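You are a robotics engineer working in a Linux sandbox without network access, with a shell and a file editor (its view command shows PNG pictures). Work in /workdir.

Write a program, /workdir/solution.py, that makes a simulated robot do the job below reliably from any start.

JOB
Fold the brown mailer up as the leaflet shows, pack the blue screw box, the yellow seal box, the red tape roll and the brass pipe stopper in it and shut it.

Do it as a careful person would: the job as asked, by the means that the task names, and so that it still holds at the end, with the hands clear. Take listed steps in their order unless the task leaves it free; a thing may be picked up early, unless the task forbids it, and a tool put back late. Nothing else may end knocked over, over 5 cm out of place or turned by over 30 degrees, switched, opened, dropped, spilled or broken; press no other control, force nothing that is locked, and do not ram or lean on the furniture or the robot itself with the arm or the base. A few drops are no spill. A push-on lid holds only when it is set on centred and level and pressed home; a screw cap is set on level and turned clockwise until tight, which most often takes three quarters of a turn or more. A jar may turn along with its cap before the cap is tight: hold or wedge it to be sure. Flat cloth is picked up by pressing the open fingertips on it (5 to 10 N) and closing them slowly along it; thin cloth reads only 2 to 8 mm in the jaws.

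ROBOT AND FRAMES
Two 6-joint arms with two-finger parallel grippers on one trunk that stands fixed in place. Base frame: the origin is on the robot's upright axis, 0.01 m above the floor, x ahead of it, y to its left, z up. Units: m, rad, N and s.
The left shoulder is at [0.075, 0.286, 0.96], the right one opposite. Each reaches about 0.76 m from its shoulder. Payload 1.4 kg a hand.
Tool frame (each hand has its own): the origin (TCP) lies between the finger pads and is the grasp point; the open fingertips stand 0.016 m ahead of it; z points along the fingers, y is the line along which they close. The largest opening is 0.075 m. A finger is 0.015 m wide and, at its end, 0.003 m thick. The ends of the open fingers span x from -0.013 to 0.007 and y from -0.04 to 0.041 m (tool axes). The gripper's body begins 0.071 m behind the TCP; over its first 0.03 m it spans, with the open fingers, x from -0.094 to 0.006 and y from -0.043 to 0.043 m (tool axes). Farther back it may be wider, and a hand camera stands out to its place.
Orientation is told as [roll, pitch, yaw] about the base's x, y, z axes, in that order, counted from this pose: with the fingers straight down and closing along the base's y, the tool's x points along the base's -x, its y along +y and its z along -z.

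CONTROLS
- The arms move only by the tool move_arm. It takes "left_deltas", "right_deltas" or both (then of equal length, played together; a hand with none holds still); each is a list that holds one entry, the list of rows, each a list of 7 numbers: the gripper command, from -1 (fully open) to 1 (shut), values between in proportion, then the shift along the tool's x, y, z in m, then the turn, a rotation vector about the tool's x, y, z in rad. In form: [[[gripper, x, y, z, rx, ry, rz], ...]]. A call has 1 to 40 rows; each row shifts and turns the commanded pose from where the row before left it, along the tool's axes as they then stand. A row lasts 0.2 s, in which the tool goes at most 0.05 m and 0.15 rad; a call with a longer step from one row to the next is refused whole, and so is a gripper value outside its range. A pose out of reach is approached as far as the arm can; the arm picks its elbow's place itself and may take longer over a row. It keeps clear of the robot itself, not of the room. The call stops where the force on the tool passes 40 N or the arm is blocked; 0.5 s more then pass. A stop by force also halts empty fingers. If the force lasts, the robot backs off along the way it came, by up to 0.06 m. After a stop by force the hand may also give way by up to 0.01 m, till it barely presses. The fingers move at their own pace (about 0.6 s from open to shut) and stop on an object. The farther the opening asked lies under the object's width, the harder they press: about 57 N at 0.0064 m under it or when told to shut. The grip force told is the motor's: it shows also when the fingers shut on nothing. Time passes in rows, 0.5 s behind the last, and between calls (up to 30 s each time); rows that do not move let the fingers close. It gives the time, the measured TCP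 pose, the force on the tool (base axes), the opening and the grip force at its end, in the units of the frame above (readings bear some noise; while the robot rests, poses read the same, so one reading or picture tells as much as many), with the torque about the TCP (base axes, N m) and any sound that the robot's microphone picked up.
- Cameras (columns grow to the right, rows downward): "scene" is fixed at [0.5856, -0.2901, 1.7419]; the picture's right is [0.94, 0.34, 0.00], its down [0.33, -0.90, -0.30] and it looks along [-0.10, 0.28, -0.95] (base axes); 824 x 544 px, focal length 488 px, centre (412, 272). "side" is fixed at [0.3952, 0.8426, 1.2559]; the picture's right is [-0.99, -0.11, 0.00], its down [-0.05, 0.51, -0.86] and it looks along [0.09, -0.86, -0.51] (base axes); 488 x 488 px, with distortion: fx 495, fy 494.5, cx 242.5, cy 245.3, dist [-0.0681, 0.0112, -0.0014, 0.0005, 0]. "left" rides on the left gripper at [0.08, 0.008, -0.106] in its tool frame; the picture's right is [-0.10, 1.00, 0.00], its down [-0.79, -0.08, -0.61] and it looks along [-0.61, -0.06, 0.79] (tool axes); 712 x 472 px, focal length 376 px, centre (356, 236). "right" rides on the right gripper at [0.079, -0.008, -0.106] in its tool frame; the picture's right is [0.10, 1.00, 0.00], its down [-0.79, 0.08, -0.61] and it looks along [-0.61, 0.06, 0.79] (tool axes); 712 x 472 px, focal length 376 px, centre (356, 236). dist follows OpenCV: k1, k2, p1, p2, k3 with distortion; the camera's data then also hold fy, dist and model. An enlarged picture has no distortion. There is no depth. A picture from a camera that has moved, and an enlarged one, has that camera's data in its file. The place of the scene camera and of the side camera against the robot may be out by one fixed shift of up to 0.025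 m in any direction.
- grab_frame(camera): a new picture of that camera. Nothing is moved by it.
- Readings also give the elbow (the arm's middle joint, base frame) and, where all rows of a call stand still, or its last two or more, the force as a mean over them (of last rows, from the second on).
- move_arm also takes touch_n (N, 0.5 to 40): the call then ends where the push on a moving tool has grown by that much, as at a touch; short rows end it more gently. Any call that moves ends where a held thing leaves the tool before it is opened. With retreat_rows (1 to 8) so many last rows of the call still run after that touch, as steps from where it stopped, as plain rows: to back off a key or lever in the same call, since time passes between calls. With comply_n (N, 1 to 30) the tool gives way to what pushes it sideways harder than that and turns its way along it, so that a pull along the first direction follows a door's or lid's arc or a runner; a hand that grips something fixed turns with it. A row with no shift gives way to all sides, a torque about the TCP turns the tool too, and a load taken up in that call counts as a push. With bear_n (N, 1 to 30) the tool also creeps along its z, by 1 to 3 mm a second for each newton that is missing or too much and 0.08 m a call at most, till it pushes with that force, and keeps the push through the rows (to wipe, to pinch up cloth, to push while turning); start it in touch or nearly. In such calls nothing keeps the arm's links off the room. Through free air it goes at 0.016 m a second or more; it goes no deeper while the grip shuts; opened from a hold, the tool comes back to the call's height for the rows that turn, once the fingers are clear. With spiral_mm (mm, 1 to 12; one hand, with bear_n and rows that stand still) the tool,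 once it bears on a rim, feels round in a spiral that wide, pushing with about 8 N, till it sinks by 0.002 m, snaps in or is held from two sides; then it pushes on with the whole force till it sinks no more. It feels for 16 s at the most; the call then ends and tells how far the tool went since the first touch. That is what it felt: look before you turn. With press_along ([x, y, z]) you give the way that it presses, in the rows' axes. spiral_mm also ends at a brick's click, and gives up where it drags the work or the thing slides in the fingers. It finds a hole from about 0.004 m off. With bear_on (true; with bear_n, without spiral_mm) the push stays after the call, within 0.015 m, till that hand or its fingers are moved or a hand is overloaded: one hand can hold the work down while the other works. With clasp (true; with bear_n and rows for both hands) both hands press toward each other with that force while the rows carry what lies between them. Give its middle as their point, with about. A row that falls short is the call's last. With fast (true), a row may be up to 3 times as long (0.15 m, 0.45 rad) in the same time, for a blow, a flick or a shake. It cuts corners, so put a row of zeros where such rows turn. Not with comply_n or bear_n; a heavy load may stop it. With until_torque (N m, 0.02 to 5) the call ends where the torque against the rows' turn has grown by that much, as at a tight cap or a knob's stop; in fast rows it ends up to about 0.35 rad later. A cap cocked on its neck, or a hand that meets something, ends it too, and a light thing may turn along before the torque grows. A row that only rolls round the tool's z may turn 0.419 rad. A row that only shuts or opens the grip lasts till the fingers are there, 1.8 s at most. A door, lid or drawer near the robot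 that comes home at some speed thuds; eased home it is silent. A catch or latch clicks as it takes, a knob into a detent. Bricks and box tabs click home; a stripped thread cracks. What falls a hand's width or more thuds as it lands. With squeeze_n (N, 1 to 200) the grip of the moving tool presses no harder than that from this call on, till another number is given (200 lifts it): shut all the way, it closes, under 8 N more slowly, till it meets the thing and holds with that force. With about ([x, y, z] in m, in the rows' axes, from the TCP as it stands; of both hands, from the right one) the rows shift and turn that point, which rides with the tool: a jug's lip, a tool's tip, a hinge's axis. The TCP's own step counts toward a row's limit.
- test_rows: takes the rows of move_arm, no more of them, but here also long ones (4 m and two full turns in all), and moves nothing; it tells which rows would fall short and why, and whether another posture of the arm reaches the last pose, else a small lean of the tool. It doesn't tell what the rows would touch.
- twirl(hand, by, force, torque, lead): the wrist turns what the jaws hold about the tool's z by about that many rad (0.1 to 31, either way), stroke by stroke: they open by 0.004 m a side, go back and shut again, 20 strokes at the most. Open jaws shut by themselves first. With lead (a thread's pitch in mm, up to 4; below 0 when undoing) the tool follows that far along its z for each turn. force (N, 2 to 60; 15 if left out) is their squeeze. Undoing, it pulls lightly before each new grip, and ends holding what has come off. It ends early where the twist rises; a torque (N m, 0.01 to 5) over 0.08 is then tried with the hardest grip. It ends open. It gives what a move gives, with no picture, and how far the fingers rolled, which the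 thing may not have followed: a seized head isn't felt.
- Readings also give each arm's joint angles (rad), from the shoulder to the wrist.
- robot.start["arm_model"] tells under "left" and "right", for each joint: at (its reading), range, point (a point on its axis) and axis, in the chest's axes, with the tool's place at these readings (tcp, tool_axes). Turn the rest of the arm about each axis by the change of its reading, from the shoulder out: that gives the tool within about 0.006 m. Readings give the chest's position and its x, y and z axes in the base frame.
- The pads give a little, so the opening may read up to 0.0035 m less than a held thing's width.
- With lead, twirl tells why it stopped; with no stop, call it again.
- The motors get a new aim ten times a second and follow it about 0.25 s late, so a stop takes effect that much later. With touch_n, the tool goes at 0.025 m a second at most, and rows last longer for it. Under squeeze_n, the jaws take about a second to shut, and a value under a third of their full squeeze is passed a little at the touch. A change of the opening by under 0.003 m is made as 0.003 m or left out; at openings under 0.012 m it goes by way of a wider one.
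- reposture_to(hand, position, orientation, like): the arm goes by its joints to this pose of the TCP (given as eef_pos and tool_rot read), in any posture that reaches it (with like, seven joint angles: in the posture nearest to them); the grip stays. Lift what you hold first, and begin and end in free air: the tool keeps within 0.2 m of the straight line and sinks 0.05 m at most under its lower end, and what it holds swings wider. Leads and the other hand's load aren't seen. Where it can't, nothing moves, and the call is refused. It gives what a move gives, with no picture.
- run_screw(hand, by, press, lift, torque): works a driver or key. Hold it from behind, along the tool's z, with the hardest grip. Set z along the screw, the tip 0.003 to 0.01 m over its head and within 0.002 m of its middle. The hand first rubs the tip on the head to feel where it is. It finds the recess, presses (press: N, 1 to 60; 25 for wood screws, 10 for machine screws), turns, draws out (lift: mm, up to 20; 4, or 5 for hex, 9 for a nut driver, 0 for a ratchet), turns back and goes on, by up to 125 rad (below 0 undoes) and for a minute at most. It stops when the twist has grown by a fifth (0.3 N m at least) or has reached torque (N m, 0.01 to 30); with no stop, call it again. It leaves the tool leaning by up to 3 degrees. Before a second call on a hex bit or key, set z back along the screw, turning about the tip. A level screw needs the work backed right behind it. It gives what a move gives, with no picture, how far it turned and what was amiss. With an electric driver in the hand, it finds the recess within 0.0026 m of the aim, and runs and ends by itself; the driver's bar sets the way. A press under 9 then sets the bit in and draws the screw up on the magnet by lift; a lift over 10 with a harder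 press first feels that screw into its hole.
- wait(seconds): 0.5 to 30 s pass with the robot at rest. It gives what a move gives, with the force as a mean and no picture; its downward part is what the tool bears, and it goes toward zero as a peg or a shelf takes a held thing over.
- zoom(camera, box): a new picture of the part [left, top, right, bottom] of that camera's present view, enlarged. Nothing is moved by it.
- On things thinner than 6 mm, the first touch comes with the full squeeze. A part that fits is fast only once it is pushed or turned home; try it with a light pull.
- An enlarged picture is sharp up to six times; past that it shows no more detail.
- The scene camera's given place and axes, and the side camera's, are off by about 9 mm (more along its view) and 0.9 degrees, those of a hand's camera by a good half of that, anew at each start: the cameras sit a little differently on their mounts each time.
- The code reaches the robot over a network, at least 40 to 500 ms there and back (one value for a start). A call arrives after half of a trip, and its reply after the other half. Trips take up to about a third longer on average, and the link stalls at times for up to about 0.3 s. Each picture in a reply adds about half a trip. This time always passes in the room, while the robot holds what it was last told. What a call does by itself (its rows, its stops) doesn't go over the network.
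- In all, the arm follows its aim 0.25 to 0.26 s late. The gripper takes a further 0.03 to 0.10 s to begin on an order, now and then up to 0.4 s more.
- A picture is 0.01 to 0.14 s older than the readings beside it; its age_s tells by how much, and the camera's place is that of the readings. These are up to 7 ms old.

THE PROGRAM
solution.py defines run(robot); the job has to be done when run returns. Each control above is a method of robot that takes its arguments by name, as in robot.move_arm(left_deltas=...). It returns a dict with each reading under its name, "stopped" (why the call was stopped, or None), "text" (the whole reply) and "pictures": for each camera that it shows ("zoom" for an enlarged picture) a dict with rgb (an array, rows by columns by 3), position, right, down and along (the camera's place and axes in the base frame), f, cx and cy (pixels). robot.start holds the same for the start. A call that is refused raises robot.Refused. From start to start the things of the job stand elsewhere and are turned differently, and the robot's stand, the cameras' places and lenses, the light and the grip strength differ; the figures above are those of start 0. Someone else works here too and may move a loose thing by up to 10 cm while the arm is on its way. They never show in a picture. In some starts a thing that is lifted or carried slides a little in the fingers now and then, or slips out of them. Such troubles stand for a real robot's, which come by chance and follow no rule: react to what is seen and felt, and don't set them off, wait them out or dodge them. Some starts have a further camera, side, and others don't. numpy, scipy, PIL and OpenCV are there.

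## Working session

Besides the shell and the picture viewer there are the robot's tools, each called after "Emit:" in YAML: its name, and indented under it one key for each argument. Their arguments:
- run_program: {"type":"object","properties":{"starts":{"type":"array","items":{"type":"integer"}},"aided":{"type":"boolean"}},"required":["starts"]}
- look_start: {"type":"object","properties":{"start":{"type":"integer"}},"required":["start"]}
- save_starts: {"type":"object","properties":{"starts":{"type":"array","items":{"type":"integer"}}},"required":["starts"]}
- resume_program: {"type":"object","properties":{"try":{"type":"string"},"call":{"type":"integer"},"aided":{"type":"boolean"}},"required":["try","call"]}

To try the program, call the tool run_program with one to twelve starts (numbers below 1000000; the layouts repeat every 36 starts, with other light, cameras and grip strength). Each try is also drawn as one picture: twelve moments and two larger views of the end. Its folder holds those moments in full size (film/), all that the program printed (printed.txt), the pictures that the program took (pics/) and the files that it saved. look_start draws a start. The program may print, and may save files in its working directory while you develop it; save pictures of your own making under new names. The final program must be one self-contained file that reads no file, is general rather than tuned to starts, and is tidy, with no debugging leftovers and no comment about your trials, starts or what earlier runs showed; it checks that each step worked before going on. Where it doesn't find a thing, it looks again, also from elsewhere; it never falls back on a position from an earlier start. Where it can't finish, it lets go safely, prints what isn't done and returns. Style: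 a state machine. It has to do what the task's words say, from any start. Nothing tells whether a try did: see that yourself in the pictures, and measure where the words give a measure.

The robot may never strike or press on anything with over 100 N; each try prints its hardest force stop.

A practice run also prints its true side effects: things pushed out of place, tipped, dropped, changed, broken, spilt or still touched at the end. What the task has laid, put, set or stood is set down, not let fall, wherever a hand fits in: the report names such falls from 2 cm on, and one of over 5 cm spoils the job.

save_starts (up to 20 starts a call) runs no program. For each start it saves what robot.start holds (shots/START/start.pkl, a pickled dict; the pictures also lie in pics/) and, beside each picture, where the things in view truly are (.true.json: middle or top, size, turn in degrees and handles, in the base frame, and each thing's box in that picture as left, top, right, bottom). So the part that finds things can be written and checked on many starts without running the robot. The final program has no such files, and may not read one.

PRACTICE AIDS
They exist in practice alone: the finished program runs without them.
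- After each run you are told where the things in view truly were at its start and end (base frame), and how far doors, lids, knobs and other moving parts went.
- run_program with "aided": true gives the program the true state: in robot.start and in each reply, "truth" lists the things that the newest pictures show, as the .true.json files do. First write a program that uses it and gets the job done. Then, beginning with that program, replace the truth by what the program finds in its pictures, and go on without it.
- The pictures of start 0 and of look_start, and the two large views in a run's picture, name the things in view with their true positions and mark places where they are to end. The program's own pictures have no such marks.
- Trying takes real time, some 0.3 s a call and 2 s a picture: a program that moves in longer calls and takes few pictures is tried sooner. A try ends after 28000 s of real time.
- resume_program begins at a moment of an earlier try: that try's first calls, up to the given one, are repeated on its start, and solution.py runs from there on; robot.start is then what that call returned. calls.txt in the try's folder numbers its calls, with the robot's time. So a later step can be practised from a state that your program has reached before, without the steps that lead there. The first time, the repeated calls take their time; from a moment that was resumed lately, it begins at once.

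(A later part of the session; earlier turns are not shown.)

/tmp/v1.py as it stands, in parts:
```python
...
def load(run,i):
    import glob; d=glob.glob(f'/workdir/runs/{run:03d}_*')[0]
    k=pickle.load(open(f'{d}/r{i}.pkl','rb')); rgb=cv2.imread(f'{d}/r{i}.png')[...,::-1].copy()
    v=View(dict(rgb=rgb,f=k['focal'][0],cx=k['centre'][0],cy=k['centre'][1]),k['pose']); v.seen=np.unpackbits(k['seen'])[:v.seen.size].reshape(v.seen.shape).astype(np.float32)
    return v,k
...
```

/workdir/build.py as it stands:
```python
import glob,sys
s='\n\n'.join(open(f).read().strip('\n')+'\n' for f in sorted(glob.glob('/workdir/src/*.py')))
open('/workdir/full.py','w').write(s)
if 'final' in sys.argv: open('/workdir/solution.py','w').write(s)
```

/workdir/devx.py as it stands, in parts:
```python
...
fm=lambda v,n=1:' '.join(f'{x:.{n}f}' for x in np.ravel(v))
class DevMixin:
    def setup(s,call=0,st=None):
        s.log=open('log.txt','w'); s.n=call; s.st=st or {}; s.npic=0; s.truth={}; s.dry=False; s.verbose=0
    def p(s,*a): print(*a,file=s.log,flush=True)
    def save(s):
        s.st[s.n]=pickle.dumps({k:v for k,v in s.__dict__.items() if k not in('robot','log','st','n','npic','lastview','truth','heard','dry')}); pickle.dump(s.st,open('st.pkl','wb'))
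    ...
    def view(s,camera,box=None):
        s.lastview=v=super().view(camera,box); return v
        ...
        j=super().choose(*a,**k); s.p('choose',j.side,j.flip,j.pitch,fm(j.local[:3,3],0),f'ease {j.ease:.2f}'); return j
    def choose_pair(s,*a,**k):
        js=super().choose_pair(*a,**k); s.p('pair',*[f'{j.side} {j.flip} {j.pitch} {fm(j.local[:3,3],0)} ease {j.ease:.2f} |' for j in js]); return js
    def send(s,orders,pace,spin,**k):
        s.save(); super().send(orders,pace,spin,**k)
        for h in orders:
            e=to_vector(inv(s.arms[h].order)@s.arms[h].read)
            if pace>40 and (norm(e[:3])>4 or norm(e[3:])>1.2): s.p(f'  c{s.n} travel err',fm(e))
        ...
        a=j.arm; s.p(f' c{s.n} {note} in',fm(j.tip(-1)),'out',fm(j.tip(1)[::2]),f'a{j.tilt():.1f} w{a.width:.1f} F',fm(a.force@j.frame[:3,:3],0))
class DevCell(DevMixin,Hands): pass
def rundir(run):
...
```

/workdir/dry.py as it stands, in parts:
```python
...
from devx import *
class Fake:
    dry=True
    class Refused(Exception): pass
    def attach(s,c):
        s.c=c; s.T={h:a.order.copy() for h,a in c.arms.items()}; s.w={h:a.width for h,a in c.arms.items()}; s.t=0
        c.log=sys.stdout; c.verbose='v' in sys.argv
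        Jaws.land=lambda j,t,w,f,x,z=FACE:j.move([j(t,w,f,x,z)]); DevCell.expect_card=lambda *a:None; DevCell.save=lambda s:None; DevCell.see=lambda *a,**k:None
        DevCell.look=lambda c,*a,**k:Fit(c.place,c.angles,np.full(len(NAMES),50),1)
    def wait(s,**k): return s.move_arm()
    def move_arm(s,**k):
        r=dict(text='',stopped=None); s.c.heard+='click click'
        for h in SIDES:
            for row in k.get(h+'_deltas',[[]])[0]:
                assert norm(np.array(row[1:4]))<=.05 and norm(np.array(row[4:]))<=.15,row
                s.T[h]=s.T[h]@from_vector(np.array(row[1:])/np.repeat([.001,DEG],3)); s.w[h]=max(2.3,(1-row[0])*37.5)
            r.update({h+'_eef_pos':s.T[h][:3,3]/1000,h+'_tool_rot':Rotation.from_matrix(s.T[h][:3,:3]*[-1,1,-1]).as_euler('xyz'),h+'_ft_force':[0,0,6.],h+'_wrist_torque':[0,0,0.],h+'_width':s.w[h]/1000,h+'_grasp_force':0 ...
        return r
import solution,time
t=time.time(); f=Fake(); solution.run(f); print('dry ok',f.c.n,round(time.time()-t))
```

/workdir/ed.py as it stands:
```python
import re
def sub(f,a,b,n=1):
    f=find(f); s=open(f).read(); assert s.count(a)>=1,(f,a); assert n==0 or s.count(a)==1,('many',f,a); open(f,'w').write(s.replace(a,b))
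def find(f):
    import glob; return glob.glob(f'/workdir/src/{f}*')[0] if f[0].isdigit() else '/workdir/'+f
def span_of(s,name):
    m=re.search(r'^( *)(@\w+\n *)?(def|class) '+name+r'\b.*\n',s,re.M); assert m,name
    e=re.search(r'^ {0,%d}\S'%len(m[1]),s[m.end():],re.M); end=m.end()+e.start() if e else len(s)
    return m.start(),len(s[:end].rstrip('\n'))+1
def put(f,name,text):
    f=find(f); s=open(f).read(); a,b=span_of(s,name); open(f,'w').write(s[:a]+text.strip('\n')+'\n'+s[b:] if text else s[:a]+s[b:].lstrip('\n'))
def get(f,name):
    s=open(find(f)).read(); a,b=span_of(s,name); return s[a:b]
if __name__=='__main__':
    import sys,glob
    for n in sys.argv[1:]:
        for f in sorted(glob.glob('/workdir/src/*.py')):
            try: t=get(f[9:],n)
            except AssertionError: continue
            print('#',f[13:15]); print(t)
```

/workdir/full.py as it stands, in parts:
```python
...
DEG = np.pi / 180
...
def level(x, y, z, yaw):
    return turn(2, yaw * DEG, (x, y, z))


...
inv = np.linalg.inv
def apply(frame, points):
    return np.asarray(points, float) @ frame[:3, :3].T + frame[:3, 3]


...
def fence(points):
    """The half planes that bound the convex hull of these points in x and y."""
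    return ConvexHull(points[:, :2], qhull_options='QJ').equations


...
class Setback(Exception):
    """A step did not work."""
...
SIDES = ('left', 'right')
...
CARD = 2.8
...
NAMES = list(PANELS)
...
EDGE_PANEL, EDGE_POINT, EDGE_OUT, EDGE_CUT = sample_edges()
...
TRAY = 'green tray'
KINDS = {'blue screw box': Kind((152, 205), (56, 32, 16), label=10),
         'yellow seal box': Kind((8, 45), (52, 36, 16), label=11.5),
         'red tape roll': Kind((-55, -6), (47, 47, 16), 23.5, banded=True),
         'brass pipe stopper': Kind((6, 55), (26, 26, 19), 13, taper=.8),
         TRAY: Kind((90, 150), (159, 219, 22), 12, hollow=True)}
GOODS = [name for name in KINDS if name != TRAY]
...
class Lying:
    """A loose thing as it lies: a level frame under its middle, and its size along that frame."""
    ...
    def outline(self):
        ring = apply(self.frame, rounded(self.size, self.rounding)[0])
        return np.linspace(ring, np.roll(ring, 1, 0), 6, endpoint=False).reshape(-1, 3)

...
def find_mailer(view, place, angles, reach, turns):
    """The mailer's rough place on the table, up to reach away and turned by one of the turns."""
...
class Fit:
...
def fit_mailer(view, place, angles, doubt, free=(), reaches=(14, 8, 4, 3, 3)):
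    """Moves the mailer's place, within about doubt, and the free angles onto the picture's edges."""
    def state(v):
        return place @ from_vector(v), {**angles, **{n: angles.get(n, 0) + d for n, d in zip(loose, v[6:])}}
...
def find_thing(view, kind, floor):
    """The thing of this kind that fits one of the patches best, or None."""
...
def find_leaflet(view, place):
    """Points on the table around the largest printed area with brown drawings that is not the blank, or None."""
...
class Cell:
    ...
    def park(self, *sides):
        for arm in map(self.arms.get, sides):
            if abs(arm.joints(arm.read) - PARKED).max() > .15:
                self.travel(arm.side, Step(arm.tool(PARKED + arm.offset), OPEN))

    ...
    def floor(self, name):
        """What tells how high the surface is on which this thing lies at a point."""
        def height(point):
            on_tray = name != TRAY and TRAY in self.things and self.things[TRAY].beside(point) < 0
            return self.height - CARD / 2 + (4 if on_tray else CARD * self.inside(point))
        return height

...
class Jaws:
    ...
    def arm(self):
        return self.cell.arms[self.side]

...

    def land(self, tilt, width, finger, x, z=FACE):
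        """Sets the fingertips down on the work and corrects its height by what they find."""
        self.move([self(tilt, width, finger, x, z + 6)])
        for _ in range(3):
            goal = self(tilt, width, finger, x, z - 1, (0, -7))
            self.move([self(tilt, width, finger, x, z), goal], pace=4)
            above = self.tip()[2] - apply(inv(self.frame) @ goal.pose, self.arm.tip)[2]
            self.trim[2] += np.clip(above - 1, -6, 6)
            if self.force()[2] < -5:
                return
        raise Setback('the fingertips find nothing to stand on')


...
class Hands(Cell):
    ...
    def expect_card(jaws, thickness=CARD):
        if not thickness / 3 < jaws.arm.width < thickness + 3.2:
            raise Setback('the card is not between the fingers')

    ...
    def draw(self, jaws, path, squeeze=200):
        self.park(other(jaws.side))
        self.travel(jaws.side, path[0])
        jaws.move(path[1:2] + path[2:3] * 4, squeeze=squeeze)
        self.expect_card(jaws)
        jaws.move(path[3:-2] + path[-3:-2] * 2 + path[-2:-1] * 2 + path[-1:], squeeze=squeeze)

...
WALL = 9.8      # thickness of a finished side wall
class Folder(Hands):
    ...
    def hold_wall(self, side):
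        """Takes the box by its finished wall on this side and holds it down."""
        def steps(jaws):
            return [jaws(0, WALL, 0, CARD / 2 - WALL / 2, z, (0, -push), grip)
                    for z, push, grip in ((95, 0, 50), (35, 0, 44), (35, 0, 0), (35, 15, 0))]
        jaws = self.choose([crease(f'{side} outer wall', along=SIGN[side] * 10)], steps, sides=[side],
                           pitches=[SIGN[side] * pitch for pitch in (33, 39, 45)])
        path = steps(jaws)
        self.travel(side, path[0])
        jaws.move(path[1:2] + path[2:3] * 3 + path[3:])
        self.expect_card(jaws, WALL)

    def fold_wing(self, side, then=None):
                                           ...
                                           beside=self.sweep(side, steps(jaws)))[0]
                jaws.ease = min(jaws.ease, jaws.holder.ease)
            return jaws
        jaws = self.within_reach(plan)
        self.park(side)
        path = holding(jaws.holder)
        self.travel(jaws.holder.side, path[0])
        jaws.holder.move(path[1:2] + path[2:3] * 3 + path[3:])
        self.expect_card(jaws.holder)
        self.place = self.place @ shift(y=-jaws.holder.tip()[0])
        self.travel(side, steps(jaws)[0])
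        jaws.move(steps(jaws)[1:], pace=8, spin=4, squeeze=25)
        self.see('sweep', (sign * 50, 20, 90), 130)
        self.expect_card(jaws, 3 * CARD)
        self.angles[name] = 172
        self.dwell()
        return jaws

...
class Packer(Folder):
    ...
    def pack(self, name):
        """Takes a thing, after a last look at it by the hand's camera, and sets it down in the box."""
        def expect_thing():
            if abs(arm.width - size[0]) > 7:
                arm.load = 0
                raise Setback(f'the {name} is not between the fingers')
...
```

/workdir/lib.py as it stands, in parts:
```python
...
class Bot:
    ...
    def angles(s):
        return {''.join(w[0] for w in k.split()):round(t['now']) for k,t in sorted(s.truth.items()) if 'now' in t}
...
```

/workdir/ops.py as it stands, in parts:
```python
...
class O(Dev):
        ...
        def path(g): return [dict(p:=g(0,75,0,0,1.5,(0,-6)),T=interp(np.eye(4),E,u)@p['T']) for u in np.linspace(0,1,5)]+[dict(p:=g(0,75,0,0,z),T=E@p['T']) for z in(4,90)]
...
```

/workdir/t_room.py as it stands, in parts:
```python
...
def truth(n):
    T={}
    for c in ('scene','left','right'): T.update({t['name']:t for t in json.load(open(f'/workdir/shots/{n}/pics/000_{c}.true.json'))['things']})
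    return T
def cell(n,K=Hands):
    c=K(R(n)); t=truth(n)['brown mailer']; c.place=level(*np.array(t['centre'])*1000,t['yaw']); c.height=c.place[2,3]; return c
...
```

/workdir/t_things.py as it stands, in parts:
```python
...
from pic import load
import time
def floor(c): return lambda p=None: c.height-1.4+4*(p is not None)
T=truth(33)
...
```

```bash
cd /workdir && python3 - <<'E'
from ed import *
put('60','expect_card','')
sub('60','''    def land(self''','''    def expect(self, least=.9, most=6):
        """Makes sure that the fingers hold something of this thickness."""
        if not least < self.arm.width < most:
            raise Setback(f'the {self.side} hand does not hold what it should')

    def land(self''')
for f in ('60','70'): sub(f,'self.expect_card(jaws)','jaws.expect()',0)
sub('70','self.expect_card(jaws.holder)','jaws.holder.expect()'); sub('70','self.expect_card(jaws, WALL)','jaws.expect(WALL - 4, WALL + 4)'); sub('70','self.expect_card(jaws, 3 * CARD)','jaws.expect(4.5, 13)')
put('80','expect_thing',''); sub('80','expect_thing()','jaws.expect(size[0] - 7, size[0] + 7)',0)
sub('devx.py','class DevCell(DevMixin,Hands)','class DevCell(DevMixin,Job)')
put('devx.py','go',''); put('devx.py','lifts','')
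put('devx.py','choose_pair','''
    def choose_pair(s,*a,**k):
        j0=super().choose_pair(*a,**k); s.p('pair',*[f'{j.side} {j.flip} {j.pitch} {fm(j.local[:2,3],0)} e{j.ease:.2f} |' for j in (j0,j0.holder)]); return j0
''')
sub('devx.py',"def send(s,orders,pace,spin,**k):\n        s.save(); super().send(orders,pace,spin,**k)","def send(s,orders,pace,*a):\n        s.save(); super().send(orders,pace,*a)")
sub('dry.py','DevCell.expect_card=lambda *a:None','Jaws.expect=lambda *a:None')
sub('dry.py',"DevCell.look=lambda c,*a,**k:Fit(c.place,c.angles,np.full(len(NAMES),50),1)","DevCell.recognise=rec; DevCell.view=lambda *a:None; DevCell.search=lambda c,n:c.park(*SIDES) or True; DevCell.spot=lambda c,n,h:c.things[n]")
sub('dry.py',"class Fake:","def rec(c,v,free=None):\n    for n in free or (): c.angles.setdefault(n,28)\n    return True\nclass Fake:")
sub('dry.py',"import solution,time\nt=","import time\nif __name__=='__main__': import solution; t=")
E
cat > plan36.py <<'E'
"""offline feasibility of the whole job: plan36.py "starts" [first state] [last state] [v]"""
import sys; sys.path.insert(0,'/workdir')
from dry import *
import t_room,io,traceback
from multiprocessing import Pool
ROOMS=pickle.load(open('/workdir/rooms.pkl','rb'))
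def one(n):
    t=time.time(); c=t_room.cell(n,DevCell); c.setup(); f=Fake(); f.start=c.robot.start; c.robot=f; c.dry=True
    T=t_room.truth(n); tray,c.leaflet,pts=ROOMS[n]; c.things={TRAY:tray}; c.table=fence(np.r_[apply(c.place,EDGE_POINT),tray.outline(),pts])
    for k in GOODS: c.things[k]=Lying(level(*np.array(T[k]['centre'][:2])*1000,c.height+2.6,T[k]['yaw']),np.array(KINDS[k].size,float),KINDS[k].rounding)
    r=np.random.default_rng(n+int(os.environ.get('SEED',0)))
    for a in c.arms.values(): a.offset=r.normal(0,1.8,6).clip(-4,4)*DEG
    first=sys.argv[2] if len(sys.argv)>2 else 'centre_blank'; last=sys.argv[3] if len(sys.argv)>3 else ''
    if first!='centre_blank':
        try: c.__dict__.update(pickle.load(open(f'/tmp/dry/{n}_{first}.pkl','rb')))
        except FileNotFoundError: return f'{n}: no state'
    f.attach(c); c.log=io.StringIO(); c.survey=lambda k:None; state=getattr(c,first); res='ok'
    try:
        while state:
            pickle.dump({k:v for k,v in c.__dict__.items() if k not in('robot','log','survey')},open(f'/tmp/dry/{n}_{state.__name__}.pkl','wb'))
            if state.__name__==last: break
            c.p('==',state.__name__); state=state()
    except Setback as e: res=f'FAIL {state.__name__}/{[x.name for x in traceback.extract_tb(e.__traceback__)][2:]}: {e}'
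    L=c.log.getvalue(); open(f'/tmp/dry/{n}.log','w').write(L)
    if 'v' in sys.argv: print(L)
    out=[]
    for l in L.split('\n'):
        w=l.split()
        if l.startswith('=='): st=''.join(x[0] for x in w[1].split('_'))
        if l.startswith('bring') and w[1:4]!=w[5:8]: out.append(st+':'+','.join(w[5:8]))
        if l.startswith('tray'): out.append('T'+','.join(w[4:7])[:-3])
    return f'{n}: {res} {time.time()-t:.0f}s '+' '.join(out)
if __name__=='__main__':
    with Pool(2) as p:
        for r in p.imap(one,eval(sys.argv[1])): print(r,flush=True)
E
python3 build.py; python3 - <<'E'
from t_room import *
W={}
for s in range(36):
    c=cell(s); v=c.view('scene'); f=fit_mailer(v,find_mailer(v,c.place,{},45,range(-4,5,2)),{},(30,30,30,1,1,10),(),(8,4,3,3)); v.pose=c.place@inv(f.place)@v.pose
    l=find_thing(v,KINDS[TRAY],c.floor(TRAY)); print(s,round(v.score,2),end=' | '); P=find_leaflet(v,c.place); W[s]=(l,fence(P),P[::50])
pickle.dump(W,open('rooms.pkl','wb'))
E
export OMP_NUM_THREADS=1; timeout 500 python3 plan36.py "[33,24]"
```

```text
0 0.95 | 1 0.88 | 2 0.87 | 3 0.82 | 4 0.83 | 5 0.9 | 6 0.88 | 7 0.9 | 8 0.85 | 9 0.92 | 10 0.93 | 11 0.91 | 12 0.95 | 13 0.83 | 14 0.97 | 15 0.94 | 16 0.96 | 17 0.93 | 18 0.91 | 19 0.87 | 20 0.88 | 21 0.92 | 22 0.91 | 23 0.92 | 24 0.9 | 25 0.91 | 26 0.95 | 27 0.87 | 28 0.89 | 29 0.89 | 30 0.82 | 31 0.95 | 32 0.94 | 33 0.91 | 34 0.85 | 35 0.83 | 33: ok 55s cb:370,70,-41 sbe:350,70,-53 sbe:290,170,-77 liw:450,-10,-11 liw:370,50,-47 tfe:418,105,-90 T545,-239,ri T585,-259,ri frw:400,0,-90 sb:360,20,-94
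24: FAIL centre_blank/['bring', 'slide']: the hands cannot drag the blank 1s cb:370,110,-47
```

```bash
cd /workdir && ls && wc -l src/*.py
```

```text
__pycache__
bodyfit.py
build.py
cal33.pkl
calfit.py
crop.py
dev.py
devx.py
dry.py
ed.py
feas.py
flex.pkl
flexfit.py
full.py
fz.py
gfit.py
gfit2.py
guard.pkl
guard0.pkl
kin.py
lg
lib.py
model.py
mont.py
old_lid.txt
ops.py
pic.py
pics
plan36.py
pnp.py
pnp5.pkl
prim.py
rect.py
rooms.pkl
runs
search.py
shots
solution.py
src
src_v7
st.py
start0
stt.py
t_lid.py
t_room.py
t_things.py
t_vis.py
tab.py
tab2.py
tips.py
top.py
top2.py
v.py
   118 src/10_geometry.py
   144 src/20_arm.py
   136 src/30_mailer.py
    60 src/35_things.py
   285 src/40_vision.py
   287 src/50_cell.py
   347 src/60_hands.py
   318 src/70_folding.py
   139 src/80_packing.py
   143 src/90_job.py
  1977 total
```

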